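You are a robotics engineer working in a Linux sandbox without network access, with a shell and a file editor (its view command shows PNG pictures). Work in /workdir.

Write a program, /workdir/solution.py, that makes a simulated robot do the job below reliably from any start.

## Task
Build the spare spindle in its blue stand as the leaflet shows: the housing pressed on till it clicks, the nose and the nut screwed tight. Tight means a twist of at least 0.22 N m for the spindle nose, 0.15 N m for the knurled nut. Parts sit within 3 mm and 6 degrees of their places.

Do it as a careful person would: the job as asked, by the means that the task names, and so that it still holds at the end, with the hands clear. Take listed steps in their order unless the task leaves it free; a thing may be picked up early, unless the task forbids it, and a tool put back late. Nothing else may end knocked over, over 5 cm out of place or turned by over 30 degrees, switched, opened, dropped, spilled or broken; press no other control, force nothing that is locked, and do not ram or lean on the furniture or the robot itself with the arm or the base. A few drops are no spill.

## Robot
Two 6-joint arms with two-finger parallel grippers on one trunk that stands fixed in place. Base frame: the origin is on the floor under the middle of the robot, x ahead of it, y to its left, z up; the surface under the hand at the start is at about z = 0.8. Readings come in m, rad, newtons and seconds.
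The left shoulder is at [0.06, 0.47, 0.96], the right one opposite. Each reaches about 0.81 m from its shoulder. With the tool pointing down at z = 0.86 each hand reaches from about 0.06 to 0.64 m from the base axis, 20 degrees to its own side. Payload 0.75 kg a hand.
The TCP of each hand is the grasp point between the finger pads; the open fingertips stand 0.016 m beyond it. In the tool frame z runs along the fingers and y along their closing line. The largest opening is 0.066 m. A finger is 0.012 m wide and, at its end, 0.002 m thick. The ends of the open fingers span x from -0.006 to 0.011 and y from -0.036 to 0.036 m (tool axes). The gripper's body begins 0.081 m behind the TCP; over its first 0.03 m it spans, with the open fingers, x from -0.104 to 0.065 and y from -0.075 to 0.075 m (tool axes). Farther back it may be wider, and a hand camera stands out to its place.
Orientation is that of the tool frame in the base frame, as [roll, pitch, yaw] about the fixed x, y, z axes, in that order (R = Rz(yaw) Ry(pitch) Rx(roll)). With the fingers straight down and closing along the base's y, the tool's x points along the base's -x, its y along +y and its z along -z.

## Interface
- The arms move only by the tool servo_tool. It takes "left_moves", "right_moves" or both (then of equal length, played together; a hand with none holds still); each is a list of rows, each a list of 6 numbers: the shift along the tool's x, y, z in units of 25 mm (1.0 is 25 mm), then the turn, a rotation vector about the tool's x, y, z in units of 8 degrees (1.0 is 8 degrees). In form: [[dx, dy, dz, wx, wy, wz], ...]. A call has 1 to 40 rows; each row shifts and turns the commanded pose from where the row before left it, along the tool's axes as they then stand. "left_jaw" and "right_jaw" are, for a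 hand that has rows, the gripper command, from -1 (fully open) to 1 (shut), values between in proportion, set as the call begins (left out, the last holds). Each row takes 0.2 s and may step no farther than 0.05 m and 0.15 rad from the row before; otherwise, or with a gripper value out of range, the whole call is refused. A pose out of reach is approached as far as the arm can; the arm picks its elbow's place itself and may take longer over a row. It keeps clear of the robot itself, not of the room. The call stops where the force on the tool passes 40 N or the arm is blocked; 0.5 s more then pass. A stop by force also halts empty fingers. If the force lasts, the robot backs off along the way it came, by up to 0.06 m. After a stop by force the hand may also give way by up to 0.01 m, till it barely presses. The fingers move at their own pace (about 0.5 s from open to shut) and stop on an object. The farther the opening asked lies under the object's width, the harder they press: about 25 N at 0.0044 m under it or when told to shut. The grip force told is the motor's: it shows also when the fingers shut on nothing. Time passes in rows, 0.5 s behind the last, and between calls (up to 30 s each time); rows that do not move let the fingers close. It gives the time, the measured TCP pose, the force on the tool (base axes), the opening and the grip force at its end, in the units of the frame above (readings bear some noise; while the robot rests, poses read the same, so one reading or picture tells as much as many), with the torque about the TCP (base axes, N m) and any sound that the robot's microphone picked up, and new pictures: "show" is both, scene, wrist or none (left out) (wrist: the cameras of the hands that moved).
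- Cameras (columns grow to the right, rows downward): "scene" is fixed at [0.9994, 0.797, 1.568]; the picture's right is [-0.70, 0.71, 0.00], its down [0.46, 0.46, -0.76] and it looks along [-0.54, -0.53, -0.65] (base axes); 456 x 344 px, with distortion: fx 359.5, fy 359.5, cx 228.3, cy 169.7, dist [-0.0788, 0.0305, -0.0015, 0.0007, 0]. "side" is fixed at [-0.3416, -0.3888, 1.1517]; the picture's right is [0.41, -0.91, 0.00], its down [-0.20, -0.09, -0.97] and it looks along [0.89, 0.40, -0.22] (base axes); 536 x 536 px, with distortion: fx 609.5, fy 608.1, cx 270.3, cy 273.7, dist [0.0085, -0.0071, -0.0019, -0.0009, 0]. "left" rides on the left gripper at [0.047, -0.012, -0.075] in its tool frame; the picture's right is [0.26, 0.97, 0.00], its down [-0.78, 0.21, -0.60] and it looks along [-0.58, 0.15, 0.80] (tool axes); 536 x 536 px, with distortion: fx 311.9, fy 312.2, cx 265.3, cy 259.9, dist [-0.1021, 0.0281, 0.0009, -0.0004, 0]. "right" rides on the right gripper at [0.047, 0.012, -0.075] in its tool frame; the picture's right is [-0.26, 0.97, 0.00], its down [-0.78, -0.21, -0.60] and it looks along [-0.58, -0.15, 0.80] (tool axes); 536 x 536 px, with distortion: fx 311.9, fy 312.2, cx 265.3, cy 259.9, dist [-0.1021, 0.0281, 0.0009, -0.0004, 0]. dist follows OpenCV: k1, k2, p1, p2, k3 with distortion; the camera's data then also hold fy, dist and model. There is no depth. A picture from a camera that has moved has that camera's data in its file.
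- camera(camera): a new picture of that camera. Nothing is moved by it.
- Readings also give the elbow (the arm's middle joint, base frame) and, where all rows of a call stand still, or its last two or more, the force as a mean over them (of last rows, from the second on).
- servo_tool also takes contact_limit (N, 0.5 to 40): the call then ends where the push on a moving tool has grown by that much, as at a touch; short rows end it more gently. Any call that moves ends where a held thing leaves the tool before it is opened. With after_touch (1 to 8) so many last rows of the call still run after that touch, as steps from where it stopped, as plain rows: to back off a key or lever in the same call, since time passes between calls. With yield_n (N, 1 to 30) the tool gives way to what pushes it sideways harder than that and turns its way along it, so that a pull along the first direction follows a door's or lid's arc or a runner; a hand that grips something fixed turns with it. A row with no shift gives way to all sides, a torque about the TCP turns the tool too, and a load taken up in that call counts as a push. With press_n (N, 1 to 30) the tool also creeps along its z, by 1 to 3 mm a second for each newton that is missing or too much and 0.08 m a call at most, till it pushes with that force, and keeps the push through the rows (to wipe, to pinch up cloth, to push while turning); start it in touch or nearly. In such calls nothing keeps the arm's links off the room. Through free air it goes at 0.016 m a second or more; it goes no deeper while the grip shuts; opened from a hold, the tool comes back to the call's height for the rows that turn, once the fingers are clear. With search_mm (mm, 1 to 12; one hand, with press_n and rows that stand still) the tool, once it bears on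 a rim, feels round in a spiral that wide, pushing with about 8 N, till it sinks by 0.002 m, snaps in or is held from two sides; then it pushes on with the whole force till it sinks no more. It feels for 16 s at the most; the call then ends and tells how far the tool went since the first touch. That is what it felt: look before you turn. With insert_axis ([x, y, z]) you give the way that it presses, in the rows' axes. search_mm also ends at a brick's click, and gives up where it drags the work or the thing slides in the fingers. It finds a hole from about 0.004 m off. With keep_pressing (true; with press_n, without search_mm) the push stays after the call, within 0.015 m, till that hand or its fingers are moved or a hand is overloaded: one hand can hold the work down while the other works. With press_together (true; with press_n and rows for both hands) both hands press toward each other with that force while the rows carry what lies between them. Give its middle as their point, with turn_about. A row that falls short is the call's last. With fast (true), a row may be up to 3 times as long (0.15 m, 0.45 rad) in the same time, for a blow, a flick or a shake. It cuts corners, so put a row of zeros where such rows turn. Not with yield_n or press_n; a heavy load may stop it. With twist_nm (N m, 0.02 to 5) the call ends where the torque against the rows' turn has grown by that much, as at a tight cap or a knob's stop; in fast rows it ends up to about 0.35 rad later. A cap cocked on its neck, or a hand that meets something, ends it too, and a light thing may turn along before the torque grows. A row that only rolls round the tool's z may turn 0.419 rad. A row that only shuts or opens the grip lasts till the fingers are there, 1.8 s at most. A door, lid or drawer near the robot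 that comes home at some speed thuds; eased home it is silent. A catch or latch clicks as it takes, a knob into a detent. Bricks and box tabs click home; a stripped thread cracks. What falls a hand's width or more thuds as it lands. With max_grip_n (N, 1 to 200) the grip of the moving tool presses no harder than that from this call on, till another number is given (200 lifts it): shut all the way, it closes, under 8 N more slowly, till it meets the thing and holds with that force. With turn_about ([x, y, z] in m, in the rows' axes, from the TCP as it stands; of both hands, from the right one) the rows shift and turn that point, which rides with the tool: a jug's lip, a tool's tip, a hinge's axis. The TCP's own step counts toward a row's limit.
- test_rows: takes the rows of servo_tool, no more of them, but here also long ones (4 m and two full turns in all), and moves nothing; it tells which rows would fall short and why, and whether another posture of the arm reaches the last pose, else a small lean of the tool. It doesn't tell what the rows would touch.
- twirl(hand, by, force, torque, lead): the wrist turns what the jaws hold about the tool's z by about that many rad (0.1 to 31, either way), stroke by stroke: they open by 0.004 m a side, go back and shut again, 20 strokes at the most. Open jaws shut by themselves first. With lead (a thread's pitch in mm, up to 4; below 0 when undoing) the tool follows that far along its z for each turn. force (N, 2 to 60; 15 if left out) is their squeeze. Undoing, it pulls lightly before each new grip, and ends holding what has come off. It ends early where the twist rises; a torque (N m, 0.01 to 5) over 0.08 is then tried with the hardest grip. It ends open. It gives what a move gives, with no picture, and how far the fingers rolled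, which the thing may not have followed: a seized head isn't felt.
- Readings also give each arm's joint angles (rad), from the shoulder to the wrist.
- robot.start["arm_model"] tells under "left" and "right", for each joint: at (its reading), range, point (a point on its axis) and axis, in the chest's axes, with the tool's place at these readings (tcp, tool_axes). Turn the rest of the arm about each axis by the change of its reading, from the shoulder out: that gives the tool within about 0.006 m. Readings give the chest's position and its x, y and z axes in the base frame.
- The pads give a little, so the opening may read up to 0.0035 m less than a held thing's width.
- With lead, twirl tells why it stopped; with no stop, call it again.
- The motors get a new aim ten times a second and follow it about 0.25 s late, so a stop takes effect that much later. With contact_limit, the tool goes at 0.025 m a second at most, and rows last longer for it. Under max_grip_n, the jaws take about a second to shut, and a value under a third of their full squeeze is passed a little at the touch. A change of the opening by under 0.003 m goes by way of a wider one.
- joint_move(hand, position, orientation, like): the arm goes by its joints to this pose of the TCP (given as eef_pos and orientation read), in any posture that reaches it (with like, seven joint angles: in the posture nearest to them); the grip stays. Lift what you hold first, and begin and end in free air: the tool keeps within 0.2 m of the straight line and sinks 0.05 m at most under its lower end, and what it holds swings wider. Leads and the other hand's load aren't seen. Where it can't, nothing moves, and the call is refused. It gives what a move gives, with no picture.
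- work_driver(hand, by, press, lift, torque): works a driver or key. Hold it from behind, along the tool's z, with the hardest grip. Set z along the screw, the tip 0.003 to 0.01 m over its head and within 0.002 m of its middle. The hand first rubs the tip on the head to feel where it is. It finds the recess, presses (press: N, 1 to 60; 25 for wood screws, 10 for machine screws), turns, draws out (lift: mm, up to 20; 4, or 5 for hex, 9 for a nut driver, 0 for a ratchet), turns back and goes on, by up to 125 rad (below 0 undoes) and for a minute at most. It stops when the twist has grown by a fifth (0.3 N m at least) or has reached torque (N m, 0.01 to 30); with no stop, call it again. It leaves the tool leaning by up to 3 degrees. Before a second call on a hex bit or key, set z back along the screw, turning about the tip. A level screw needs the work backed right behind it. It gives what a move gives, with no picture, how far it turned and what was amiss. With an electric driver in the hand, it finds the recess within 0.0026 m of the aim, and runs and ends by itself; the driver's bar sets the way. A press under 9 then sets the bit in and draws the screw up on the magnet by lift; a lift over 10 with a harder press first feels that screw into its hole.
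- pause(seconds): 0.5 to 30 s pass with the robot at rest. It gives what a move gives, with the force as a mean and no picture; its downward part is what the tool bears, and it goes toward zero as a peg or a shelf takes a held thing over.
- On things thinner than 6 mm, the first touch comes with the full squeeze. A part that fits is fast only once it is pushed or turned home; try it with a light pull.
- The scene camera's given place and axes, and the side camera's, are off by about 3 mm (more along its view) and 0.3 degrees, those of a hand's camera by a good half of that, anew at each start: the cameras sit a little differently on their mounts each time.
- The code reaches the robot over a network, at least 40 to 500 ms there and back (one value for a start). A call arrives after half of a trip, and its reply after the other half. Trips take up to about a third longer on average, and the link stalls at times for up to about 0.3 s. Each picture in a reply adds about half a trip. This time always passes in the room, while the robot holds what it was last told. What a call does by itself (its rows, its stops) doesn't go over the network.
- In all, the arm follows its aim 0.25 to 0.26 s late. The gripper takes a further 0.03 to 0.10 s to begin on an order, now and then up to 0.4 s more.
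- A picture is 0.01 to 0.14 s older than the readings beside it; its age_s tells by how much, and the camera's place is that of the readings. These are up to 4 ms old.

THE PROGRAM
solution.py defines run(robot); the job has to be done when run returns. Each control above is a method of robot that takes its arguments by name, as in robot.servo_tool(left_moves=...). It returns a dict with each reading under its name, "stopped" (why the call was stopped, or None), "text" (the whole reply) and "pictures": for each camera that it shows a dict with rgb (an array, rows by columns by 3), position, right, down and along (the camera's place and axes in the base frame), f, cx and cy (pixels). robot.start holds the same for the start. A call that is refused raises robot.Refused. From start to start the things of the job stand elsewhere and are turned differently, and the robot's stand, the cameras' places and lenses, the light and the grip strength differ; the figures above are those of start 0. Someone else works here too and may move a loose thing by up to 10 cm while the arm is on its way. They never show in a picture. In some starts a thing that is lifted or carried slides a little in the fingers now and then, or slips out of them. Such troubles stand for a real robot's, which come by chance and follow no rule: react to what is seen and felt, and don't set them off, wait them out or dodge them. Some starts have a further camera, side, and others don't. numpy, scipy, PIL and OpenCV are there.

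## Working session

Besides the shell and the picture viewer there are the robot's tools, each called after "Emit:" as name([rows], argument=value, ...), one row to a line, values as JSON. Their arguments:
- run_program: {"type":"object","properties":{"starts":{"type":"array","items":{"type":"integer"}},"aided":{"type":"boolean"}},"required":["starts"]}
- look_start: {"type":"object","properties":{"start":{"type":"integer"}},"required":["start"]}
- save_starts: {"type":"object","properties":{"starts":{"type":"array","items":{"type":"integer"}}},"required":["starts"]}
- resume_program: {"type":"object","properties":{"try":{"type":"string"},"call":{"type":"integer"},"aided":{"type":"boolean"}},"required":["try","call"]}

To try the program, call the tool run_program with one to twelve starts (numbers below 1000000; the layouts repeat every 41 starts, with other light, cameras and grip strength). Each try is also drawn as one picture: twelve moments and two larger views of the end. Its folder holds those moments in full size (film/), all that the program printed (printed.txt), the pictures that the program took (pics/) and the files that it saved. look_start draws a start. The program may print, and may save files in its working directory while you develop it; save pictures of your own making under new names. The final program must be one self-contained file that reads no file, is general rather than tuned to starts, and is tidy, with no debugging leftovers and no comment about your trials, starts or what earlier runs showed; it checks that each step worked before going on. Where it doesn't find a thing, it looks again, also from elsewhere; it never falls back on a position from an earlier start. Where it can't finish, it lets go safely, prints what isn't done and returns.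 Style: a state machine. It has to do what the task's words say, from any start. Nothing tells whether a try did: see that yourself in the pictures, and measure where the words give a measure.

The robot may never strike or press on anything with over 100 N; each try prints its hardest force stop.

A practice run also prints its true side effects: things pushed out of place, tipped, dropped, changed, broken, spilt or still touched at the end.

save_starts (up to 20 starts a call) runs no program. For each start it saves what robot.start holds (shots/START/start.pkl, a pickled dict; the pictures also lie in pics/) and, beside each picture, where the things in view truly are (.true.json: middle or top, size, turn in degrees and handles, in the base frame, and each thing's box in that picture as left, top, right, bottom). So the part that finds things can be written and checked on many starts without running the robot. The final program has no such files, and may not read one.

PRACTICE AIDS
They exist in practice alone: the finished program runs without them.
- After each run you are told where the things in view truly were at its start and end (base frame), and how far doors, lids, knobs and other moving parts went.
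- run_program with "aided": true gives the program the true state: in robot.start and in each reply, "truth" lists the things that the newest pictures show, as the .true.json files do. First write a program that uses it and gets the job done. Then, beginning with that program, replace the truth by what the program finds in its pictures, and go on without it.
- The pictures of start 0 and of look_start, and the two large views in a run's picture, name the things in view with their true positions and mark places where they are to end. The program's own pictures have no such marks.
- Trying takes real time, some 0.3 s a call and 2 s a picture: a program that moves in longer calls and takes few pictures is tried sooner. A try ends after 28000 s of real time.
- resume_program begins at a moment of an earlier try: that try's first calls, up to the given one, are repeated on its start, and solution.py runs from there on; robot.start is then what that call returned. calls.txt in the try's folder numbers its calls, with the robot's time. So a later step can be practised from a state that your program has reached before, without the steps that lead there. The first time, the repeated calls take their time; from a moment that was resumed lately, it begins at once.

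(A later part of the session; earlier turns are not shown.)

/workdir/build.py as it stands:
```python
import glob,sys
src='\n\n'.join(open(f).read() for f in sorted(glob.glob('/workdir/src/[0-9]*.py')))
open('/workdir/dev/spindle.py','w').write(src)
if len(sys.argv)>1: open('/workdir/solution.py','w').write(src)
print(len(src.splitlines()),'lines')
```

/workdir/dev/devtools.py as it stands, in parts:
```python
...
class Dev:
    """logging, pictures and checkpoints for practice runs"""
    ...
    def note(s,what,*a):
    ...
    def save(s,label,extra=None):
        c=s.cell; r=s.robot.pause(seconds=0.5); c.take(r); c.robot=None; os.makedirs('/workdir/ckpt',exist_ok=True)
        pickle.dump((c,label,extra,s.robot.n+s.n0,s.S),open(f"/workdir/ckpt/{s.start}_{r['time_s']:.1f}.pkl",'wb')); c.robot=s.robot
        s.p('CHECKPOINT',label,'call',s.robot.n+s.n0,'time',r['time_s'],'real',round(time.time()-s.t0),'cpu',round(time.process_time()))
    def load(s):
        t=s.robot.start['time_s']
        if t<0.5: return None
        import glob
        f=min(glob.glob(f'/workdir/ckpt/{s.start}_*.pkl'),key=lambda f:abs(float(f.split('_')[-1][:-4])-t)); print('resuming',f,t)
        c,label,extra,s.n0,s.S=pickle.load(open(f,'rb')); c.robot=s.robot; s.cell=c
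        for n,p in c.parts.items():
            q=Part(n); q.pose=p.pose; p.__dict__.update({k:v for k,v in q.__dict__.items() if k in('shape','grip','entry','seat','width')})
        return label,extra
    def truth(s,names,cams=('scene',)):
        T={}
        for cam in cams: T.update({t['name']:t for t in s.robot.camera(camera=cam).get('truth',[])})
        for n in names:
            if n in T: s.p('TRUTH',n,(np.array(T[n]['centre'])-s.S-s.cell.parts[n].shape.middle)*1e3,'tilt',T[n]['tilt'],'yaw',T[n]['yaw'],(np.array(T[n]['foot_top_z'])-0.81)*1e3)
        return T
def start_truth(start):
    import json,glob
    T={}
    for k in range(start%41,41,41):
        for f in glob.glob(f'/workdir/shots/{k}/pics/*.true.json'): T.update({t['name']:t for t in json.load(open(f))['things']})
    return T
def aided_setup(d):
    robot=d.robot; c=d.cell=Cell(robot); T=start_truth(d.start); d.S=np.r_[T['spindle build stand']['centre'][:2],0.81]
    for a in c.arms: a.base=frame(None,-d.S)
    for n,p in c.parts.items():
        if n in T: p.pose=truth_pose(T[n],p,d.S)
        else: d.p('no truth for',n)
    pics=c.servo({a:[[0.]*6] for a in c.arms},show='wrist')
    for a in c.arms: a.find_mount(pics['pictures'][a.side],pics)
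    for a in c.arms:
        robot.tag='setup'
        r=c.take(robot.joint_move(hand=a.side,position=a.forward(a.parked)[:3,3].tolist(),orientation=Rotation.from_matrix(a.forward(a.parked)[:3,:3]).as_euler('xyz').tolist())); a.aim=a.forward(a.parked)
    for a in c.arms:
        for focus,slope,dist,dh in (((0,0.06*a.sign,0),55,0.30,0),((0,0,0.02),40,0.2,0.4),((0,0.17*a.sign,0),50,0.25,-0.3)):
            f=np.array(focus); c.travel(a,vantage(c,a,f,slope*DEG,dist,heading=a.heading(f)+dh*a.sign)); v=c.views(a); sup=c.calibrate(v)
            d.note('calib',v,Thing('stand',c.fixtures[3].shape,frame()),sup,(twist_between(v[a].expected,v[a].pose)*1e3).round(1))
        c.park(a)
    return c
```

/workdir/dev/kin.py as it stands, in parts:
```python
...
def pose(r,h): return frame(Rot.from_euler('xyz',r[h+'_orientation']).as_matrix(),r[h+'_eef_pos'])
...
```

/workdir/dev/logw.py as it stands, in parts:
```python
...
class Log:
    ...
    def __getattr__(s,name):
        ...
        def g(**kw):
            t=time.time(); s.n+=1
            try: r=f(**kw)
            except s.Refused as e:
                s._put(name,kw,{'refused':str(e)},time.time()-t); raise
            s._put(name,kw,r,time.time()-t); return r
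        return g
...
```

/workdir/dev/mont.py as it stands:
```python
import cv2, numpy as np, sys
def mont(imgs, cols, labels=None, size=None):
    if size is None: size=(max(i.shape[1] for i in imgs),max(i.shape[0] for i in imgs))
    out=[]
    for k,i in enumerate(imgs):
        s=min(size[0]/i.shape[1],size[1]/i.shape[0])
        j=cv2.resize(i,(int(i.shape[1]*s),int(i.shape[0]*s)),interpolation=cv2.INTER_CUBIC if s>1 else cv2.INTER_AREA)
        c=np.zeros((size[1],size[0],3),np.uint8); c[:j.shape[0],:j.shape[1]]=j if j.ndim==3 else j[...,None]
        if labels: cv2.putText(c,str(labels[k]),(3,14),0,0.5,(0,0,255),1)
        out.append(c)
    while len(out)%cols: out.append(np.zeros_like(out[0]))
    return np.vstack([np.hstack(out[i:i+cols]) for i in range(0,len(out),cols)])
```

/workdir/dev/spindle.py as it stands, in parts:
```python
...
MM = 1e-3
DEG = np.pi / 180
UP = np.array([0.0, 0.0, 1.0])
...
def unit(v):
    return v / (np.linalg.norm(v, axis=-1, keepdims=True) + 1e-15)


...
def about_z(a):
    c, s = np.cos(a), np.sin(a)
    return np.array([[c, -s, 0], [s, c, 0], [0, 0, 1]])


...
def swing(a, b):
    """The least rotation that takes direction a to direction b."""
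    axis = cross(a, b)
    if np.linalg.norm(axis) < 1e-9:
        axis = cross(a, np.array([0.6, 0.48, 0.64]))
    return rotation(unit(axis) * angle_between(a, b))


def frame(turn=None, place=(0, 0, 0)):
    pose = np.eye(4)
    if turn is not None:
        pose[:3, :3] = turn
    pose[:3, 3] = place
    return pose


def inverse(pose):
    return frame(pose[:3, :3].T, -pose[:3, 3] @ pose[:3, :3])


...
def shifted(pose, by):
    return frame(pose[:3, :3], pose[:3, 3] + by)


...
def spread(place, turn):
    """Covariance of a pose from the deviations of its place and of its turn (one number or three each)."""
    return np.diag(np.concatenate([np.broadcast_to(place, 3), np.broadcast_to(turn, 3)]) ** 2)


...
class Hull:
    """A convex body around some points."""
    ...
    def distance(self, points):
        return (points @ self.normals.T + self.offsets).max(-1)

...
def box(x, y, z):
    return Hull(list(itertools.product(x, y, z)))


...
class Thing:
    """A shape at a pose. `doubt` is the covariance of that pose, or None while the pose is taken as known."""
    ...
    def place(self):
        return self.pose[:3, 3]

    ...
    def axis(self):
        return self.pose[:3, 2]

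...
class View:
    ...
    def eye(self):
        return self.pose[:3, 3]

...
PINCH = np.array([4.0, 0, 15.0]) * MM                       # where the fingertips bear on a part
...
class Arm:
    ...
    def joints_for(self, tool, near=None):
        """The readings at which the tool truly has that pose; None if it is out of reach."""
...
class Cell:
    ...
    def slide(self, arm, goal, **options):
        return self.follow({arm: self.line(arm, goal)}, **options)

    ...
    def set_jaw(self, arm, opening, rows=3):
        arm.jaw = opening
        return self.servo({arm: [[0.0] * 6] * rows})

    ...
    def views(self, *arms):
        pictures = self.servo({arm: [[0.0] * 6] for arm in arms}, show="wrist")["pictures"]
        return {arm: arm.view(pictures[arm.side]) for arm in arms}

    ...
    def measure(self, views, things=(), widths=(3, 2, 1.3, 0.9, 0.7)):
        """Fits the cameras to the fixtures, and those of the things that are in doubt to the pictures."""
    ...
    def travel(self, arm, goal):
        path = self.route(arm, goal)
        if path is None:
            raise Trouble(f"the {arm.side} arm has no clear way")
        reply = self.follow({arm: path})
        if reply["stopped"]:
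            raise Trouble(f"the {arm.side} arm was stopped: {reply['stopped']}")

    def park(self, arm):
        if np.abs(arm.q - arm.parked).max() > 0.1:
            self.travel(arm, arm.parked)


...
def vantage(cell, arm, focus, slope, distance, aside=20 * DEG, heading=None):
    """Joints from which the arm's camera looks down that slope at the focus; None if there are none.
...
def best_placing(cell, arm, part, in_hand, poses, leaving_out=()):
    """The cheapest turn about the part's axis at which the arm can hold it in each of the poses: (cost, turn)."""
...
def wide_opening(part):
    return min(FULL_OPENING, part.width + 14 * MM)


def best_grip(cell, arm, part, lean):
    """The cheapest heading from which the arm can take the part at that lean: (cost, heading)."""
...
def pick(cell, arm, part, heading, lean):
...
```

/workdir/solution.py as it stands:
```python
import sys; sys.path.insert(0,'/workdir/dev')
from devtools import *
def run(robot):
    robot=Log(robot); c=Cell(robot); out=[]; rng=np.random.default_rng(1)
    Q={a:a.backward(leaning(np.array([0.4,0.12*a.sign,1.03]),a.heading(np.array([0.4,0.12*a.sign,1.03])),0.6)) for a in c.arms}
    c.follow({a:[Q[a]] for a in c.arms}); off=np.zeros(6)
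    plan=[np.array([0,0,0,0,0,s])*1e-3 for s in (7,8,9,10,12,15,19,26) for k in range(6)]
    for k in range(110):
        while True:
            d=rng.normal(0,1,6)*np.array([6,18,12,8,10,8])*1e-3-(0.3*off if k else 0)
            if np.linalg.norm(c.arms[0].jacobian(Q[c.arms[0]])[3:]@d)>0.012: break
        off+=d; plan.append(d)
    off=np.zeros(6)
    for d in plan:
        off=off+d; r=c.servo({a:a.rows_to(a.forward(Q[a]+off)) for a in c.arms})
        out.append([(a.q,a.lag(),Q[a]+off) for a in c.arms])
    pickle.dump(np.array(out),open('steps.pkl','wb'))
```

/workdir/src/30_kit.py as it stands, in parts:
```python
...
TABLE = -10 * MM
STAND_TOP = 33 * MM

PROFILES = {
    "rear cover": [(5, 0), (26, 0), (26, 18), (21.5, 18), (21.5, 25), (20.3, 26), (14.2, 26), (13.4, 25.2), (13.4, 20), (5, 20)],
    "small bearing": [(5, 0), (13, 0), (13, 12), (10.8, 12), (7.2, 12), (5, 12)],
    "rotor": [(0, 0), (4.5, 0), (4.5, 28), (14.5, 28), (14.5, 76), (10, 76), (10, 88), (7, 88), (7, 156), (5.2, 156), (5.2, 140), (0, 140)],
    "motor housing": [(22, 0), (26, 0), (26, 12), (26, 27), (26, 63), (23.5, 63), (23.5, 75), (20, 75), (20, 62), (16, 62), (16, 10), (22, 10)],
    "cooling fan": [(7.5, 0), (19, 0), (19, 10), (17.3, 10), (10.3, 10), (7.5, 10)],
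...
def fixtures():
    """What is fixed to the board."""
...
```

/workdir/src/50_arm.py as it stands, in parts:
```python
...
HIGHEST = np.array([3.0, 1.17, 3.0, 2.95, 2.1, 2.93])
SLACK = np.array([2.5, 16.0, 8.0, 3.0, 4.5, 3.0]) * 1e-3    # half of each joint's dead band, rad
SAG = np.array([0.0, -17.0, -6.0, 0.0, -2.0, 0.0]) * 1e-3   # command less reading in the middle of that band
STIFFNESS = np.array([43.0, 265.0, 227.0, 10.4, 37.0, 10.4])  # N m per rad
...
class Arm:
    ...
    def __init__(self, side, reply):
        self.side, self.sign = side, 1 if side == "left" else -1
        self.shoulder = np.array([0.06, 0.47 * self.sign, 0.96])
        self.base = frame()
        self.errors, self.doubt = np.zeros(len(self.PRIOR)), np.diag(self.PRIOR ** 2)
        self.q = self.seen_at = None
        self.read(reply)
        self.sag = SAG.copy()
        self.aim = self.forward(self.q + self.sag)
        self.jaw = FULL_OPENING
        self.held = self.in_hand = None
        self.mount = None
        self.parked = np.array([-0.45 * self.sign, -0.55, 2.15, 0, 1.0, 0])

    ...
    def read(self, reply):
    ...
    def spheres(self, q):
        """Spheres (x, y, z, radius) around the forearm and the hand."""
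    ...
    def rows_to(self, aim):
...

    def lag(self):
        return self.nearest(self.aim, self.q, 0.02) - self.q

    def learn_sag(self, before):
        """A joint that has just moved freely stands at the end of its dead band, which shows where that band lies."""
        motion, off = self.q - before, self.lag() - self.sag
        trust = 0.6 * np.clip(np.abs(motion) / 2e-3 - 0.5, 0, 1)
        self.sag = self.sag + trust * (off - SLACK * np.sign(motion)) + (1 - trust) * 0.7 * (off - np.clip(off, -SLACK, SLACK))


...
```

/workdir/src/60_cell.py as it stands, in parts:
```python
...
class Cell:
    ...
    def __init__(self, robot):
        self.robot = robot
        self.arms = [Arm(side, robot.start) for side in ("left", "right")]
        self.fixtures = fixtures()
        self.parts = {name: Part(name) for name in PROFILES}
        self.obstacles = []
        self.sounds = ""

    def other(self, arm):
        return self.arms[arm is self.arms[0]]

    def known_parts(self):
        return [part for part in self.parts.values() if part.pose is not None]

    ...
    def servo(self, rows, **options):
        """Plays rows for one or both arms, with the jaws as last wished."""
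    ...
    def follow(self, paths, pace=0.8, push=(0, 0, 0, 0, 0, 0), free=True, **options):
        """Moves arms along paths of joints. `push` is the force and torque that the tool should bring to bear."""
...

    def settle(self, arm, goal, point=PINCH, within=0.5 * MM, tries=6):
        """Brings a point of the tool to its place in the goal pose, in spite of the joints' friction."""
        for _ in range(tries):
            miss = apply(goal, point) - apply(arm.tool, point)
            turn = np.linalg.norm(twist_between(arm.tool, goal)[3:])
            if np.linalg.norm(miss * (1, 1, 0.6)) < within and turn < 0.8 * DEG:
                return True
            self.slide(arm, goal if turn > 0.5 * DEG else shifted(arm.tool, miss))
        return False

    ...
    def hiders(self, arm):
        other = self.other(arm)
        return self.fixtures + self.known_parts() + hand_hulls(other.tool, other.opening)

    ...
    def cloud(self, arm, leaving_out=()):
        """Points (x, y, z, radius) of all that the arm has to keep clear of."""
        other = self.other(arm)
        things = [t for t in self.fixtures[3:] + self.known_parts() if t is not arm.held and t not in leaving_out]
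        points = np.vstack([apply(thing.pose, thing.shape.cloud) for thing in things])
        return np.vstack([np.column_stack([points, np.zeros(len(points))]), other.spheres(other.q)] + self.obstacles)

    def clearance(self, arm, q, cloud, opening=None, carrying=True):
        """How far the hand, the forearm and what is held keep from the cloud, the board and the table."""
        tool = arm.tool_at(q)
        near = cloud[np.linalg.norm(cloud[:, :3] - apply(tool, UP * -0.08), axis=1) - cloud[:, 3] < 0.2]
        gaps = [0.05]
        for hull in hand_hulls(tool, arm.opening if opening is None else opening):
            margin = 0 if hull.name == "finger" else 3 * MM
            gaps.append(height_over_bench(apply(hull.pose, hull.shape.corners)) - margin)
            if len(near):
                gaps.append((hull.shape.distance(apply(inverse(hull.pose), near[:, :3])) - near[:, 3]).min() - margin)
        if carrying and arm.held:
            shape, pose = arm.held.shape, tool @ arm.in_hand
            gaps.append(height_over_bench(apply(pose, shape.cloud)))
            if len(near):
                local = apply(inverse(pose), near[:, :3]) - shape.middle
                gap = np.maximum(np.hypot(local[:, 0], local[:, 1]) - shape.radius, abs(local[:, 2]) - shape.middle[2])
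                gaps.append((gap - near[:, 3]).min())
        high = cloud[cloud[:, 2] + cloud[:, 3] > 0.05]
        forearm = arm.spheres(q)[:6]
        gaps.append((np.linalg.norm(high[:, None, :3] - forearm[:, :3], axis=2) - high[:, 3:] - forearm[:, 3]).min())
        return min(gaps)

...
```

View /workdir/start0/pics/000_scene.png

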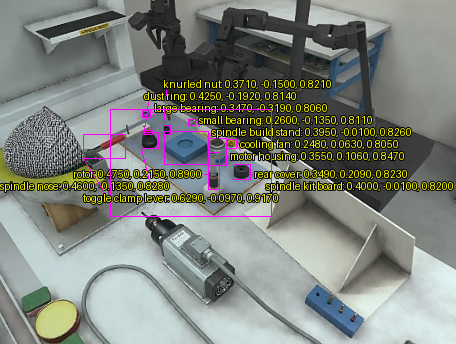

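```bash
cd /workdir; cat > dev/t21.py <<'E'
from devtools import *
L=load('runs/007_start1/log.pkl')
ims=[];lab=[]
for e in L:
    for c,p in (e['r'].get('pictures') or {}).items():
        if e['n']>0: ims.append(p['rgb'][...,::-1]); lab.append(f"{e['n']} {c} {e['tag']}")
print(lab)
cv2.imwrite('v/a.png',mont(ims[:36],6,lab,(300,300)))
E
python dev/t21.py; cat runs/007_start1/solution.py | head -60; cat dev/ba.py dev/t5.py
```

```text
['4 right rear cover', '8 right rear cover', '12 right dust ring', '16 right dust ring', '20 right brass collet', '24 right brass collet', '28 right spindle nose', '32 right spindle nose', '36 right long trimming burr', '40 right long trimming burr', '44 right spindle build stand', '48 right spindle build stand', '51 right spindle build stand', '54 left cooling fan', '58 left cooling fan', '62 left large bearing', '66 left large bearing', '70 left knurled nut', '74 left knurled nut', '78 left spindle build stand', '82 left spindle build stand', '86 left motor housing', '90 left motor housing', '94 left rotor', '98 left rotor', '101 left rotor', '103 left survey', '105 left survey', '107 left survey', '110 right survey', '112 right survey', '114 right survey']
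import sys; sys.path.insert(0,'/workdir/dev')
from kin import *
from logw import Log
def run(robot):
    robot=Log(robot)
    C={h:pose(robot.start,h) for h in SH}
    T={t['name']:t for t in robot.start['truth']}
    def go(h,B,show=None):
        kw={h+'_moves':rows(C[h],B)+([[0]*6] if show else [])}
        r=robot.servo_tool(**kw); C[h]=B
        if r['stopped']: print('STOP',robot.tag,r['stopped'])
        if show: robot.camera(camera=h)
    def up(h):
        B=C[h].copy(); B[2,3]=max(1.0,B[2,3]); go(h,B)
    go('left',lean('left',[0.28,0.25,1.05],0))
    for h,names in (('right',['rear cover','dust ring','brass collet','spindle nose','long trimming burr','spindle build stand']),('left',['cooling fan','large bearing','knurled nut','spindle build stand','motor housing','rotor'])):
        for n in names:
            robot.tag=n
            p=np.array(T[n]['centre']); p[2]=T[n]['foot_top_z'][1]
            for th,dist,dx in ((0,0.04,-0.005),(0.7,0.045,0.0)):
                if n in('knurled nut','spindle build stand') and th==0: th=0.25; dist=0.06
                B=lean(h,p,th); B[:3,3]-=B[:3,:3]@[dx,0,dist]
                if ik(h,B) is None: print('no reach',n); continue
                A=B.copy(); A[2,3]=max(1.0,B[2,3]+0.02) 
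                if ik(h,A) is None: A[2,3]=0.95
                go(h,A); go(h,B,True); go(h,A)
        go(h,lean(h,[0.28,0.25*np.sign(SH[h][1]),1.05],0),True)
    for h in SH:
        robot.tag='survey'
        s=np.sign(SH[h][1])
        for p,th,sp in (([0.36,0.17*s,1.08],-0.3,0),([0.40,0.12*s,1.05],0,-0.5*s),([0.33,0.25*s,1.1],-0.3,-0.5*s)):
            go(h,lean(h,p,th,0,sp),True)
        go(h,lean(h,[0.28,0.25*s,1.05],0))
from vis import *
def hiders_for(name,bodies):
    return [b for k,b in bodies.items() if k!=name and not (name=='pocket' and k=='stand') and not(name.endswith('hole') and k=='burrblock') and k not in('label','mat','board')]
def ba(views,build,par,free,sigs,cam_prior=(0.01,0.05),use=None,par_sd=3.0,px=3,verbose=True):
    """views: list of (View,mask,key); build(par,key)->{name:(shape,T)}"""
    par=dict(par); K=len(free); T0=[v.T.copy() for v,_,_ in views]; p0=np.array([par[k] for k in free])
    for sig in sigs:
        data=[]
        for v,mask,key in views:
            b=build(par,key); bp=[build({**par,k:par[k]+1e-3},key) for k in free]; Ps=[];ts=[];Js=[];Gs=[]
            for name,(sh,T) in b.items():
                if use and not use(name,key): continue
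                P,t,g,ok,c,step=outline(v,sh,T,hiders_for(name,b),px,mask,True)
                if not len(P): continue
                u,n=normals(v,P,t); J=np.zeros((len(P),K))
                for j in range(K):
                    s2,T2=bp[j][name]
                    same=np.allclose(T2,T,atol=1e-9,rtol=0) and (np.array_equal(s2.p,sh.p) if hasattr(sh,'p') else np.array_equal(s2.D,sh.D))
                    if same: continue
                    Q=s2.edges(c,step)[0]
                    if len(Q)==len(ok): J[:,j]=((v.project(apply(T2,Q[ok]))-u)*n).sum(1)/1e-3
                Ps.append(P);ts.append(t);Js.append(J);Gs+=[(name,x) for x in g]
            if not Ps: data.append(None); continue
            P=np.vstack(Ps);t=np.vstack(ts);u,n=normals(v,P,t); off,st=response(v,u,n,int(2.5*sig+2))
            Jc=np.stack([((v.project(P,moved(v.T,d,v.T[:3,3]))-u)*n).sum(1)/1e-5 for d in np.eye(6)*1e-5],1)
            data.append((np.vstack(Js),Jc,off,st,Gs))
        N=K+6*len(views); x=np.zeros(N)
        for _ in range(6):
            H=np.zeros((N,N)); g=np.zeros(N); H[:K,:K]=np.eye(K)/par_sd**2; g[:K]=(p0-[par[k] for k in free])/par_sd**2; stats={}
            for i,d in enumerate(data):
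                v=views[i][0]; ic=K+6*i+np.arange(6); L=np.repeat(cam_prior,3)**-2.; H[ic,ic]+=L; g[ic]-=L*np.r_[v.T[:3,3]-T0[i][:3,3],rotvec(v.T[:3,:3]@T0[i][:3,:3].T)]
                if d is None: continue
                idx=np.r_[np.arange(K),ic]; J=np.c_[d[0],d[1]]; y,w=soft(d[2],d[3],J@x[idx],sig); w2=w/(2*sig)**2
                H[np.ix_(idx,idx)]+=(J.T*w2)@J; g[idx]+=(J.T*w2)@y
                for G,a,b_ in zip(d[4],w,y-J@x[idx]): stats.setdefault(G,[]).append((a,b_))
            x=np.linalg.solve(H,g)
        for j,k in enumerate(free): par[k]+=x[j]
        for i,(v,_,_) in enumerate(views): v.T=moved(v.T,x[K+6*i:K+6*i+6],v.T[:3,3])
    sd=np.sqrt(np.diag(inv(H)))
    if verbose:
        print(' '.join(f'{k}={par[k]:.2f}({sd[j]:.2f})' for j,k in enumerate(free)))
        print(' '.join(f"{G[0]}.{G[1]}:n{len(a)},w{np.mean([b[0] for b in a]):.2f},r{np.sqrt(np.average([b[1]**2 for b in a],weights=[b[0]+1e-9 for b in a])):.2f}" for G,a in sorted(stats.items())))
    return par
from t1 import *
from ba import *
import pickle
P=pickle.load(open('dev/poses007.pkl','rb'))
par=dict(ma=254,mb=554,mz=0,ba=260,bb=560,sz=33,sa=110,sr=8,p1=28,p2=26.5,pz=31.5,pf=22,ra=46,rz=30,rr=4,ua=102,ub=34,uz=14,ur=4,lx=-113,la=13,lb=130,h1=5.5)
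def build(p,key=None):
    return dict(board=(Block(5,0,p['ba'],p['bb'],-10,-10+1e-3,1,foot=False),B),mat=(Block(5,0,p['ma'],p['mb'],-1,p['mz'],0.1,foot=False),B),stand=(Block(0,0,p['sa'],p['sa'],0,p['sz'],p['sr']),B),
      pocket=(Lathe([(40,0),(40,p['sz']),(p['p1'],p['sz']),(p['p2'],p['pz']),(p['p2'],p['pf']),(0,p['pf']),(0,0)],skip=(0,1,100)),B),
      rotorblock=(Block(80,225,p['ra'],p['ra'],0,p['rz'],p['rr']),B),burrblock=(Block(55,-220,p['ua'],p['ub'],0,p['uz'],p['ur']),B),label=(Block(p['lx'],0,p['la'],p['lb'],-1,0.2,0.1,foot=False),B),
      hole=(Lathe([(p['h1']+1,p['uz']-1),(p['h1']+1,p['uz']),(p['h1'],p['uz']),(p['h1'],p['uz']-1)],skip=(0,1,3)),B@frame(np.eye(3),[0.02,-0.22,0])))
if __name__=='__main__':
  views=[]
  for n,(e,h,v) in V.items():
    mask=np.load(f'dev/mask_{h}.npy'); Tt=pose(e['r'],h)
    D=frame(rot(np.radians([1.2,-2.6,2.2] if h=='left' else [-0.8,-2.3,3.2])),[0,0,0]); Tn=Tt@D; Tn[:3,3]+=np.array([-6,-1,6] if h=='left' else [-3,2,1])*MM
    v.T=Tn@inv(Tt)@v.read
    b=list(build(par).values())
    coarse(v,b[1:],mask,Tn[:3,3],3,0.5)
    views.append((v,mask,n))
  def bb(p,k):
    b=build(p); b['board']=(b['board'][0],B); return b
  use=lambda name,key: name!='board'
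  par=ba(views,build,par,[],(5,4,3,2),cam_prior=(0.004,0.03),use=use,verbose=False)
  par=ba(views,build,par,[k for k in par if k not in('ba','bb','mz')],(2,1.5,1,0.8,0.8),use=use)
  pickle.dump(({n:v.T for v,_,n in views},par),open('dev/poses007b.pkl','wb'))
  for v,_,n in views:
    e,h,_=V[n]; Tt=pose(e['r'],h); Tn=v.T@inv(v.read)@Tt; D=inv(Tt)@Tn
    print(n,h,'tool rot',np.degrees(rotvec(D[:3,:3])).round(2),'dp',((Tn-Tt)[:3,3]*1000).round(1),joints(e['r'],h).round(2))
```

View /workdir/v/a.png

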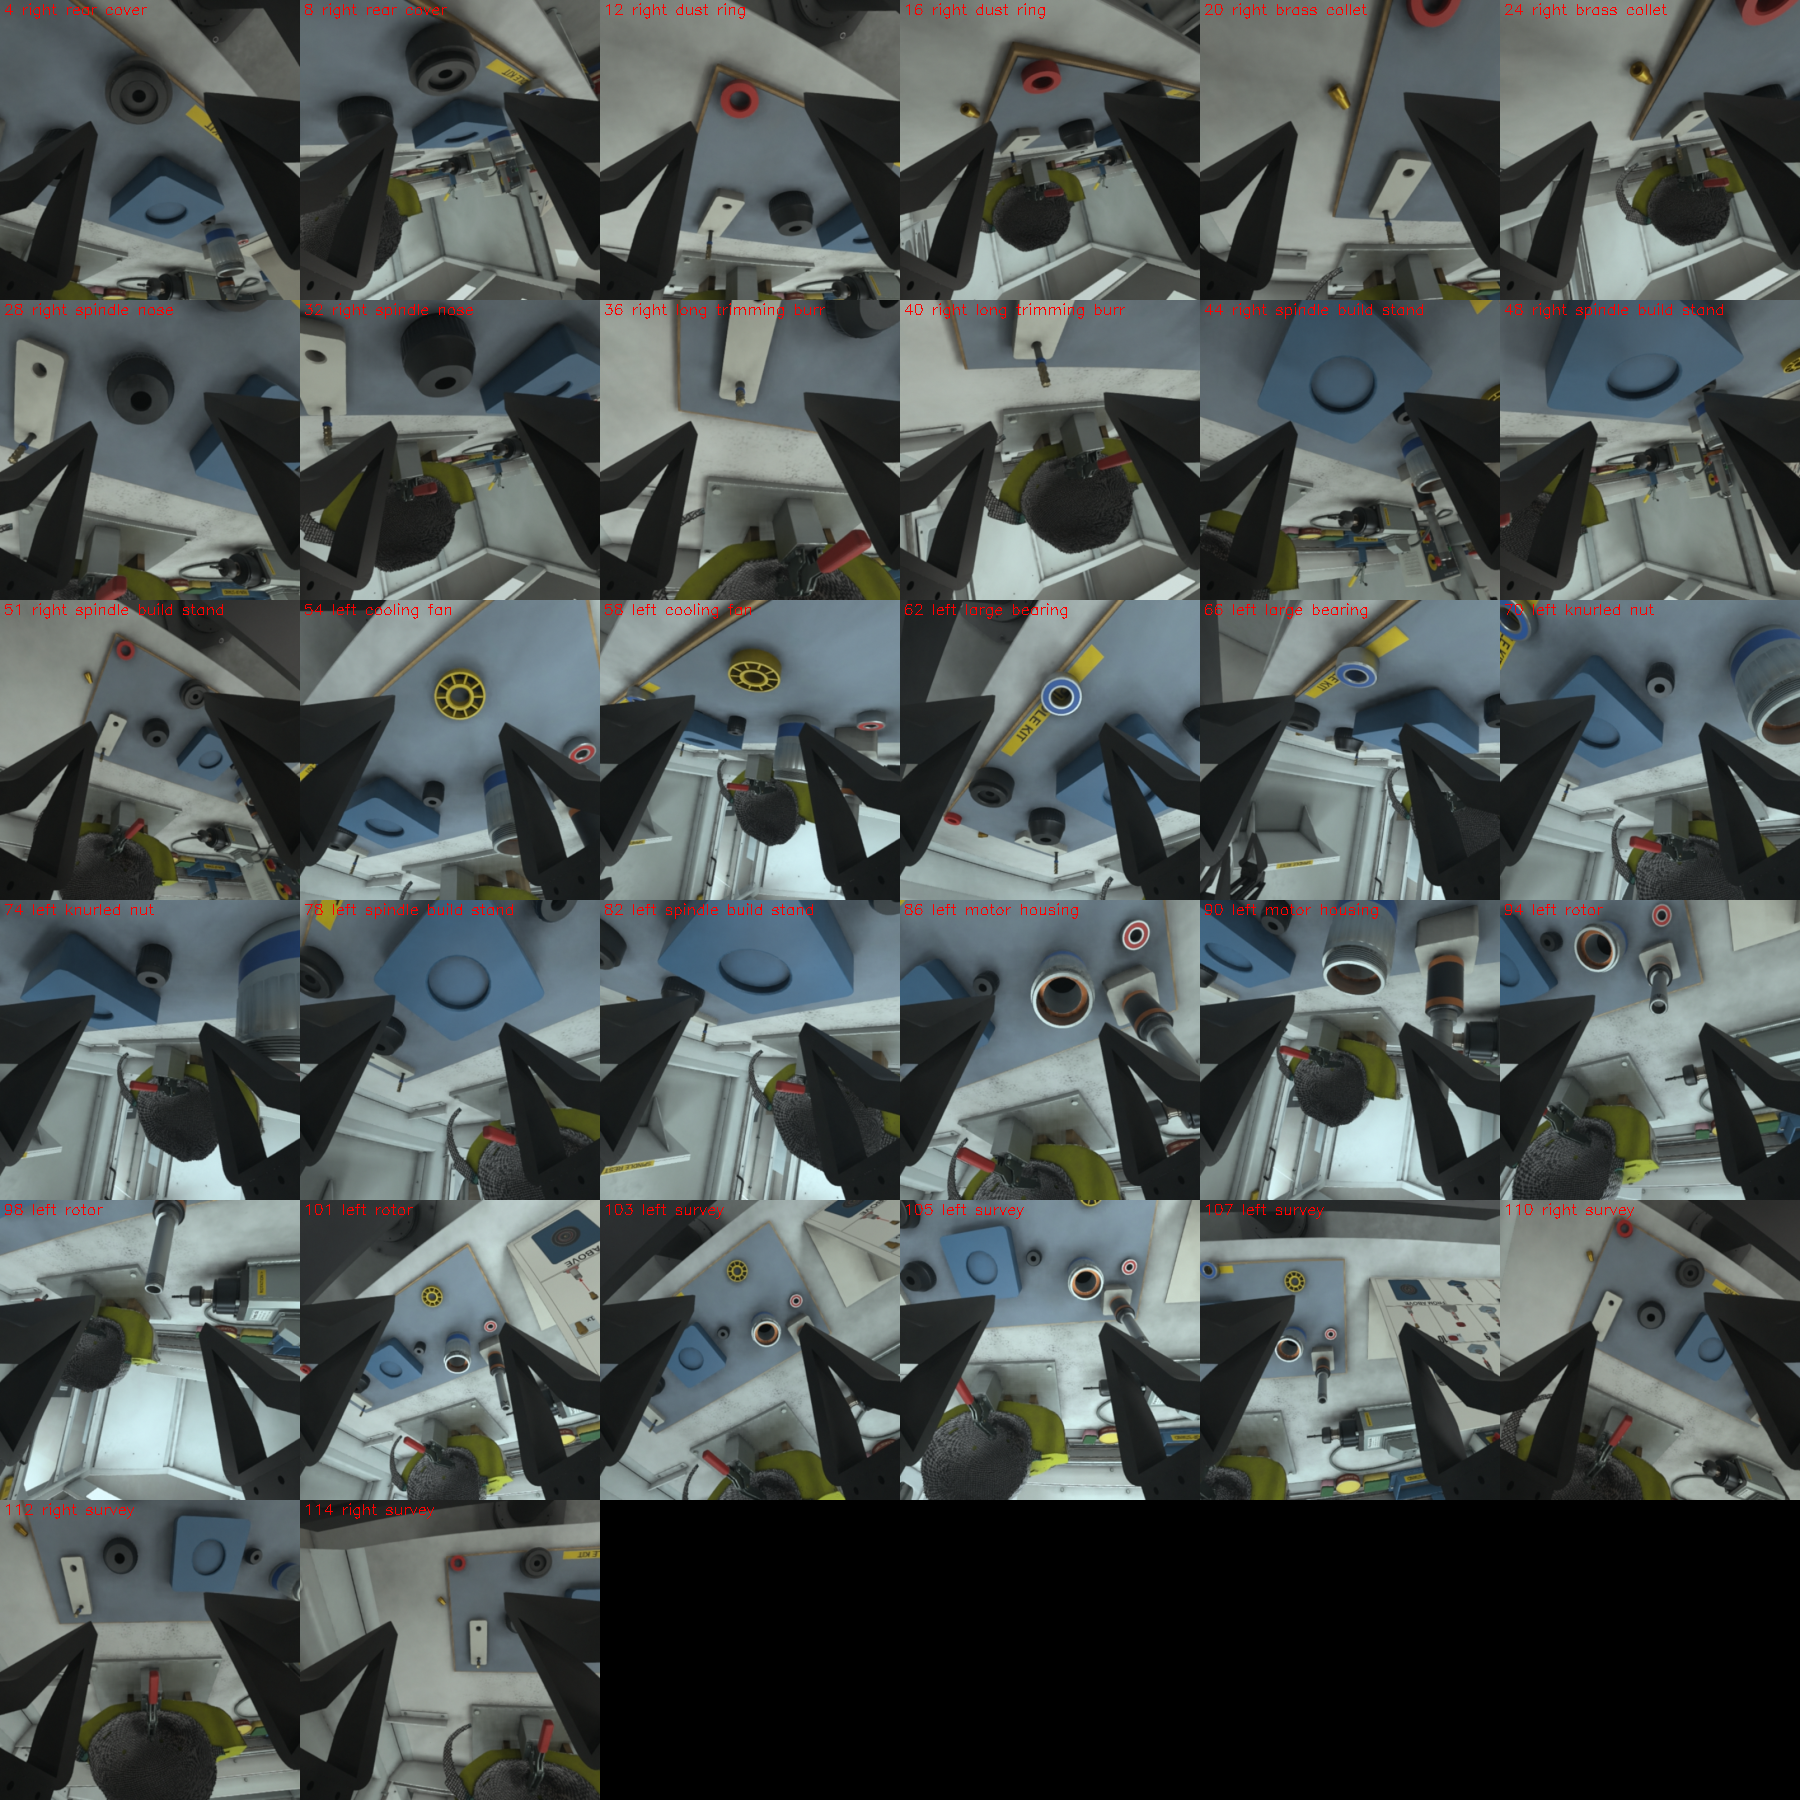

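```bash
cd /workdir; python - <<'E'
import re
def sub(f,a,b,n=1):
    s=open(f).read(); assert a in s,(f,a); open(f,'w').write(s.replace(a,b,n))
open('src/30_kit.py','a').write('''

def furniture():
    """What stands around the board."""
    shelf = [(x, y, z) for x in (-120, 215) for y, z in ((-365, 365), (-365, 325), (-520, 225), (-520, 400))]
    easel = [(x, y, z) for y in (300, 770) for x, z in ((-110, -10), (10, 265), (40, 265), (130, -10))]
    return [Hull(shelf), Hull(easel), box((-175, 700), (-700, -490), (-10, 600)),
            box((170, 400), (-105, -70), (85, 135)), box((270, 400), (-125, -50), (-10, 135)),
            box((320, 650), (-300, 200), (-10, 280)), box((245, 345), (180, 600), (-10, 100)),
            box((-900, -180), (-900, 900), (-100, 25))]
''')
sub('src/50_arm.py','[2.5, 16.0, 8.0, 3.0, 4.5, 3.0]','[2.5, 17.0, 7.5, 2.0, 4.0, 1.5]')
sub('src/50_arm.py','[0.0, -17.0, -6.0, 0.0, -2.0, 0.0]','[0.0, -19.0, -7.5, 0.0, -2.0, 0.0]')
sub('src/50_arm.py','[-0.45 * self.sign, -0.55, 2.15, 0, 1.0, 0]','[-0.85 * self.sign, -0.8, 2.25, 0, 1.1, 0]')
sub('src/50_arm.py','''    def lag(self):''','''    def nudge(self, point, shift):
        """The shift of the command, with no turn, that moves a point of the tool so far in spite of the dead bands."""
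        jacobian, lever = self.jacobian(self.q), self.jacobian(self.q, point)[:3]
        joints = np.linalg.solve(jacobian.T @ jacobian + 1e-4 * np.eye(6), jacobian[:3].T)
        off, wanted = np.clip(self.lag() - self.sag, -SLACK, SLACK), shift @ self.base[:3, :3]
        command = wanted
        for _ in range(150):
            lead = off + joints @ command
            command = command + 0.4 * (wanted - lever @ (lead - np.clip(lead, -SLACK, SLACK)))
        return command

    def lag(self):''')
sub('src/60_cell.py','self.obstacles = []','self.furniture = furniture()')
sub('src/60_cell.py','other.spheres(other.q)] + self.obstacles)','other.spheres(other.q)])')
sub('src/60_cell.py','''        forearm = arm.spheres(q)[:6]
''','''        spheres = arm.spheres(q)
        forearm = spheres[:6]
        gaps += [(hull.distance(spheres[:, :3]) - spheres[:, 3]).min() for hull in self.furniture]
''')
sub('src/60_cell.py','return self.fixtures + self.known_parts() + hand_hulls','return [BOARD] + self.fixtures[3:] + self.known_parts() + hand_hulls')
sub('src/30_kit.py','STAND_TOP = 33 * MM\n','STAND_TOP = 33 * MM\nBOARD = Thing("board", box((-125, 135), (-280, 280), (-10, -2)), frame())\n')
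sub('src/60_cell.py','''    def settle(self''','''    def nudge(self, arm, point, shift, free=True):
        before = arm.q
        self.servo({arm: arm.rows_to(shifted(arm.aim, arm.nudge(point, shift)))})
        if free:
            arm.learn_sag(before)

    def settle(self''')
s=open('dev/devtools.py').read()
a=s.index("    for a in c.arms:\n        robot.tag='setup'"); b=s.index("    for a in c.arms:\n        for focus")
s=s[:a]+"    c.follow({a:[a.parked] for a in c.arms})\n"+s[b:]
s=s.replace("c.robot=s.robot; s.cell=c\n","c.robot=s.robot; s.cell=c; c.furniture=furniture()\n")
open('dev/devtools.py','w').write(s)
E
python build.py; python - <<'E'
import sys; sys.path.insert(0,'/workdir/dev')
from devtools import *
for s in range(41):
    T=start_truth(s); S=np.r_[T['spindle build stand']['centre'][:2],0.81]
    r=pickle.load(open(f'shots/{s}/start.pkl','rb'))
    if s<12: print(s,S[:2]*1e3,np.array(r['left_eef_pos'])*1e3,np.array(r['right_eef_pos'])*1e3,{n.split()[-1][:3]:tuple(int(x) for x in (np.array(T[n]['centre'])-S)[:2]*1e3)+(T[n]['tilt'],) for n in PROFILES if n in T and n not in('rotor','long trimming burr')})
print(T['rotor']); print({n:T[n]['size'] for n in PROFILES if n in T})
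E
```

```text
1083 lines
0 [395. -10.] [ 278.    83.9 1056.9] [ 301.  -185.7 1101.3] {'cov': (-46, 219, 0), 'bea': (-48, -309, 0), 'hou': (-40, 115, 0), 'fan': (-147, 73, 0), 'nos': (65, -125, 0), 'rin': (29, -182, 0), 'col': (-84, -201, 0), 'nut': (-24, -139, 0)}
1 [395. -10.] [ 318.2  157.3 1033.3] [ 259.2 -129.9 1111.5] {'cov': (-101, -116, 0), 'bea': (-113, 25, 0), 'hou': (29, 166, 0), 'fan': (-85, 181, 0), 'nos': (2, -138, 0), 'rin': (-110, -256, 0), 'col': (-38, -296, 90), 'nut': (-3, 87, 0)}
2 [395. -10.] [ 327.4  134.8 1032.6] [ 308.1 -175.7 1122.5] {'cov': (75, 109, 0), 'bea': (-34, -169, 0), 'hou': (4, 165, 0), 'fan': (-140, 173, 18), 'nos': (-79, -248, 0), 'rin': (-117, 16, 0), 'col': (25, -262, 0), 'nut': (-147, -82, 90)}
3 [545.  40.] [ 306.3  177.6 1107.9] [ 340.3  -96.7 1032.1] {'cov': (-114, 17, 0), 'bea': (-147, 88, 0), 'hou': (-115, 256, 0), 'fan': (-82, 149, 0), 'nos': (18, -125, 0), 'rin': (-69, -227, 0), 'col': (-95, -124, 0), 'nut': (-21, -307, 0)}
4 [ 395. -110.] [ 353.2   27.8 1030.7] [ 373.7 -333.7 1085.3] {'cov': (-118, 249, 0), 'bea': (-9, -310, 0), 'hou': (15, 119, 0), 'fan': (-72, 137, 0), 'nos': (-135, -269, 13), 'rin': (-38, -83, 0), 'col': (56, -287, 0), 'nut': (-151, -201, 0)}
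5 [395. -10.] [ 274.2   96.1 1088.5] [ 318.3 -155.3 1053.9] {'cov': (-123, -14, 0), 'bea': (-143, -188, 0), 'hou': (-8, 136, 0), 'fan': (-64, 267, 0), 'nos': (-112, -305, 12), 'rin': (-81, 94, 0), 'col': (-19, -113, 0), 'nut': (-93, -108, 0)}
6 [395. -10.] [ 334.1  118.9 1032.6] [ 310.7 -171.3 1071.2] {'cov': (14, 165, 0), 'bea': (-132, -199, 32), 'hou': (46, 94, 0), 'fan': (-97, 255, 0), 'nos': (-17, -154, 0), 'rin': (-57, -235, 0), 'col': (60, -102, 0), 'nut': (-7, -258, 0)}
7 [395. -10.] [ 320.   152.9 1063.2] [ 370.  -195.6 1033.7] {'cov': (-112, 276, 0), 'bea': (-2, -123, 0), 'hou': (52, 104, 0), 'fan': (-122, 99, 0), 'nos': (65, -125, 0), 'rin': (-81, -117, 0), 'col': (16, -170, 0), 'nut': (52, -271, 0)}
8 [395. -10.] [ 281.1   72.6 1087.6] [ 365.1 -204.4 1033.5] {'cov': (-32, -210, 0), 'bea': (-112, -155, 0), 'hou': (-27, -130, 0), 'fan': (-110, -79, 0), 'nos': (73, -277, 0), 'rin': (-80, -286, 36), 'col': (-111, 46, 0), 'nut': (-95, -217, 0)}
9 [445. -60.] [ 277.1   87.4 1100.3] [ 351.5 -226.9 1076.4] {'cov': (-113, 102, 0), 'bea': (43, -184, 0), 'hou': (-121, 221, 0), 'fan': (-6, 248, 0), 'nos': (-122, -10, 0), 'rin': (42, -263, 0), 'col': (-156, -166, 0), 'nut': (51, -124, 0)}
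10 [395. -10.] [ 314.7  163.6 1095.1] [ 263.7 -120.2 1084.7] {'cov': (-109, 194, 0), 'bea': (-3, -165, 0), 'hou': (2, 161, 0), 'fan': (-103, 290, 22), 'nos': (8, -307, 11), 'rin': (-107, -235, 0), 'col': (-81, -343, 90), 'nut': (-114, -40, 0)}
11 [395. -60.] [ 348.1   67.3 1032. ] [ 330.4 -257.9 1093.3] {'cov': (-89, 240, 0), 'bea': (-144, 118, 0), 'hou': (-104, -127, 0), 'fan': (-100, -12, 0), 'nos': (-63, -224, 0), 'rin': (-147, -277, 0), 'col': (-32, -166, 0), 'nut': (73, -305, 0)}
{'name': 'rotor', 'centre': [0.475, 0.215, 0.89], 'size': [0.029, 0.029, 0.156], 'yaw': -90.0, 'tilt': 0, 'foot_top_z': [0.812, 0.968], 'box': [287, 275, 328, 389]}
{'rear cover': [0.052, 0.052, 0.026], 'small bearing': [0.026, 0.026, 0.012], 'rotor': [0.029, 0.029, 0.156], 'motor housing': [0.052, 0.052, 0.075], 'cooling fan': [0.038, 0.038, 0.01], 'large bearing': [0.032, 0.032, 0.013], 'spindle nose': [0.055, 0.055, 0.036], 'dust ring': [0.028, 0.027, 0.009], 'brass collet': [0.012, 0.012, 0.018], 'long trimming burr': [0.008, 0.008, 0.05], 'knurled nut': [0.025, 0.024, 0.022]}
```

```bash
cd /workdir; cat > dev/exp_all.py <<'E'
import sys; sys.path.insert(0,'/workdir/dev')
from devtools import *
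GUIDE={'small bearing':'rear cover','rotor':'small bearing','motor housing':'rotor','cooling fan':'rotor','large bearing':'rotor','spindle nose':'rotor','dust ring':'rotor','brass collet':'rotor','long trimming burr':'brass collet','knurled nut':'rotor'}
LEAN={'motor housing':45,'cooling fan':40,'large bearing':40,'spindle nose':45,'dust ring':40,'brass collet':40,'long trimming burr':45,'knurled nut':45}
def snd(r):
    t=r['text']; return [l for l in t.split('\n') if any(w in l for w in('sound','hear','click','stopped','thud','crack'))]
def look(d,arms,things,what,sd=(1.5,2)):
    c=d.cell; v=c.views(*arms)
    for t in things: t.doubt=spread(sd[0]*MM,sd[1]*DEG)
    sup=c.measure(v,things)
    for t in things: t.doubt=None
    d.note(what,v,things[0],sup,*[f'| {t.name} {t.place*1e3} {t.axis[:2]*57.3}' for t in things[1:]])
def axis_at(c,part,z):
    g=c.parts.get(GUIDE.get(part.name))
    if g is None: return UP*z
    if g.name=='rotor': return g.place+g.axis*(z-g.place[2])/g.axis[2]
    m=g.middle; return np.r_[m[:2],z]
def fetch(d,part):
    c=d.cell; lean=LEAN.get(part.name,35)*DEG
    opts=[(best_grip(c,a,part,lean),a) for a in c.arms]; d.p(part.name,[(round(o[0][0],2),o[1].side) for o in opts]); (cost,heading),arm=min(opts,key=lambda o:o[0][0])
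    c.park(c.other(arm))
    pick(c,arm,part,heading,lean)
    if part.name in('rotor',): c.slide(arm,shifted(arm.tool,UP*0.02),pace=0.3)
    d.truth([part.name],[arm.side]); return arm
def hover(d,arm,part):
    c=d.cell; seat=frame(None,UP*part.seat); hov=frame(None,UP*(part.entry+10*MM))
    cost,turn=best_placing(c,arm,part,arm.in_hand,[seat,hov]); d.p('placing',cost,turn)
    tool=lambda z:frame(about_z(turn),axis_at(c,part,z))@inverse(arm.in_hand)
    c.travel(arm,arm.joints_for(tool(part.entry+22*MM)))
    c.slide(arm,tool(part.entry+12*MM),pace=0.3); d.p('q',arm.q)
    o=c.other(arm); c.travel(o,vantage(c,o,UP*part.entry,25*DEG,0.18))
    th=[part]+([c.parts[GUIDE[part.name]]] if part.name in GUIDE else [])
    look(d,[arm,o],th,'align'); d.note('hand',arm)
    c.slide(arm,frame(swing(part.axis,UP)@part.pose[:3,:3],axis_at(c,part,part.entry+8*MM))@inverse(arm.in_hand))
    for z in (6,4.5,3):
        c.nudge(arm,arm.in_hand[:3,3],axis_at(c,part,part.entry+z*MM)-part.place); d.p(z,(part.place-axis_at(c,part,part.place[2]))[:2]*1e3,round((part.place[2]-part.entry)*1e3,1),part.axis[:2]*57.3,'lag',(arm.lag()-arm.sag)*1e3)
    look(d,[arm,o],th,'align2',(0.7,1)); d.note('hand',arm)
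def sink(d,arm,part,stop=None,owe=7*MM):
    c=d.cell; owed=0
    for i in range(80):
        z=part.place[2]; step=1.5*MM if z>part.entry-4*MM else np.clip((z-part.seat)/2,2*MM,10*MM)
        miss=axis_at(c,part,z-step)-part.place; gain=0.8 if z>part.entry-MM else 0.3
        q0=arm.q; c.nudge(arm,arm.in_hand[:3,3],miss*(gain,gain,1),free=False); went=z-part.place[2]
        owed=max(0,owed+step-went)*(0.5 if went>0.7*step else 1)
        if went>0.6*step: arm.learn_sag(q0)
        d.p('sink',(part.place-axis_at(c,part,part.place[2]))[:2]*1e3,round(part.place[2]*1e3,1),part.axis[:2]*57.3,'owed',round(owed*1e3,1),'F',arm.force,'lag',((arm.lag()-arm.sag)*1e3).round(0),*snd(d.robot.last))
        if owed>owe or (stop and part.place[2]<stop): break
def release(d,arm,part):
    c=d.cell; o=c.other(arm); look(d,[arm,o],[part],'down'); d.note('hand',arm)
    c.nudge(arm,PINCH,UP*0.5*MM,free=False)
    arm.held=None; r=c.set_jaw(arm,wide_opening(part)); d.p(snd(r))
    t=arm.tool; back=unit(t[:3,2]*(1,1,0)); c.slide(arm,shifted(t,-back*40*MM+UP*25*MM),pace=0.3)
    look(d,[arm,o],[part]+[c.parts['rotor']]*(part.name!='rotor' and c.parts['rotor'].place[1]<0.1),'left',(1.5,3))
    d.truth([part.name,'rotor'],[arm.side])
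def go(robot,last):
    d=Dev(robot); st=d.load()
    c=d.cell if st else aided_setup(d)
    if not st: d.save('setup')
    names=list(PROFILES); first=names.index(st[0])+1 if st and st[0] in names else 0
    for n in names[first:names.index(last)+1]:
        part=c.parts[n]; arm=fetch(d,part); hover(d,arm,part); d.save('hover '+n,arm.side); sink(d,arm,part); release(d,arm,part); d.save(n)
    return d
E
sed -i 's/s._put(name,kw,r,time.time()-t); return r/s._put(name,kw,r,time.time()-t); s.last=r; return r/' dev/logw.py
cat > solution.py <<'E'
import sys; sys.path.insert(0,'/workdir/dev')
from exp_all import *
def run(robot): go(robot,'motor housing')
E
```

```text
(no output)
```

Emit:
run_program(starts=[0], aided=true)

```text
start 0: the program crashed; ended at 28 s after 9 calls; force stops 0; side effects: none; picture: runs/015_start0/film.png
truly, at the start (base frame, m): rear cover middle [0.349, 0.209, 0.823], turned -38.0 degrees; small bearing middle [0.26, -0.135, 0.811], turned -45.0 degrees; rotor middle [0.475, 0.215, 0.89], turned -90.0 degrees; cooling fan middle [0.248, 0.063, 0.805], turned 162.0 degrees; large bearing middle [0.347, -0.319, 0.806], turned 153.0 degrees; dust ring middle [0.425, -0.192, 0.814], turned 3.0 degrees; brass collet middle [0.311, -0.212, 0.819], turned 135.0 degrees; long trimming burr middle [0.485, -0.23, 0.835], turned -90.0 degrees; motor housing middle [0.355, 0.106, 0.847], turned 146.0 degrees; spindle nose middle [0.46, -0.135, 0.828], turned -90.0 degrees; knurled nut middle [0.371, -0.15, 0.821], turned -117.0 degrees; spindle build stand middle [0.395, -0.01, 0.826], turned -90.0 degrees; spindle kit board middle [0.4, -0.01, 0.82], turned -90.0 degrees; toggle clamp lever middle [0.629, -0.097, 0.917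], turned to -0.0 degrees (shut 0.0, open 62.0)
truly, at the end (base frame, m): rear cover middle [0.349, 0.209, 0.823], turned -38.0 degrees; small bearing middle [0.26, -0.135, 0.811], turned -45.0 degrees; rotor middle [0.475, 0.215, 0.89], turned -90.0 degrees; cooling fan middle [0.248, 0.063, 0.805], turned 162.0 degrees; large bearing middle [0.347, -0.319, 0.806], turned 153.0 degrees; dust ring middle [0.425, -0.192, 0.814], turned 3.0 degrees; brass collet middle [0.311, -0.212, 0.819], turned 135.0 degrees; long trimming burr middle [0.485, -0.23, 0.835], turned -90.0 degrees; motor housing middle [0.355, 0.106, 0.847], turned 146.0 degrees; spindle nose middle [0.46, -0.135, 0.828], turned -90.0 degrees; knurled nut middle [0.371, -0.15, 0.821], turned -117.0 degrees; spindle leaflet middle [0.397, 0.547, 0.933], turned -97.0 degrees; spindle build stand middle [0.395, -0.01, 0.826], turned -90.0 degrees; spindle kit board middle [0.4, -0.01, 0.82], turned -90.0 degrees
truly, parts that move: toggle clamp lever turns from 0 (shut) to 62 (open) degrees: -0 at the start, -0 to -0 on the way, -0 at the end
Traceback (most recent call last):
  File "solution.py", line 3, in run
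    def run(robot): go(robot,'motor housing')
                    ~~^^^^^^^^^^^^^^^^^^^^^^^
  File "/workdir/dev/exp_all.py", line 57, in go
    c=d.cell if st else aided_setup(d)
                        ~~~~~~~~~~~^^^
  File "/workdir/dev/devtools.py", line 82, in aided_setup
    f=np.array(focus); c.travel(a,vantage(c,a,f,slope*DEG,dist,heading=a.heading(f)+dh*a.sign)); v=c.views(a); sup=c.calibrate(v)
                       ~~~~~~~~^^^^^^^^^^^^^^^^^^^^^^^^^^^^^^^^^^^^^^^^^^^^^^^^^^^^^^^^^^^^^^^^
  File "/workdir/dev/spindle.py", line 967, in travel
    raise Trouble(f"the {arm.side} arm has no clear way")
spindle.Trouble: the right arm has no clear way
```

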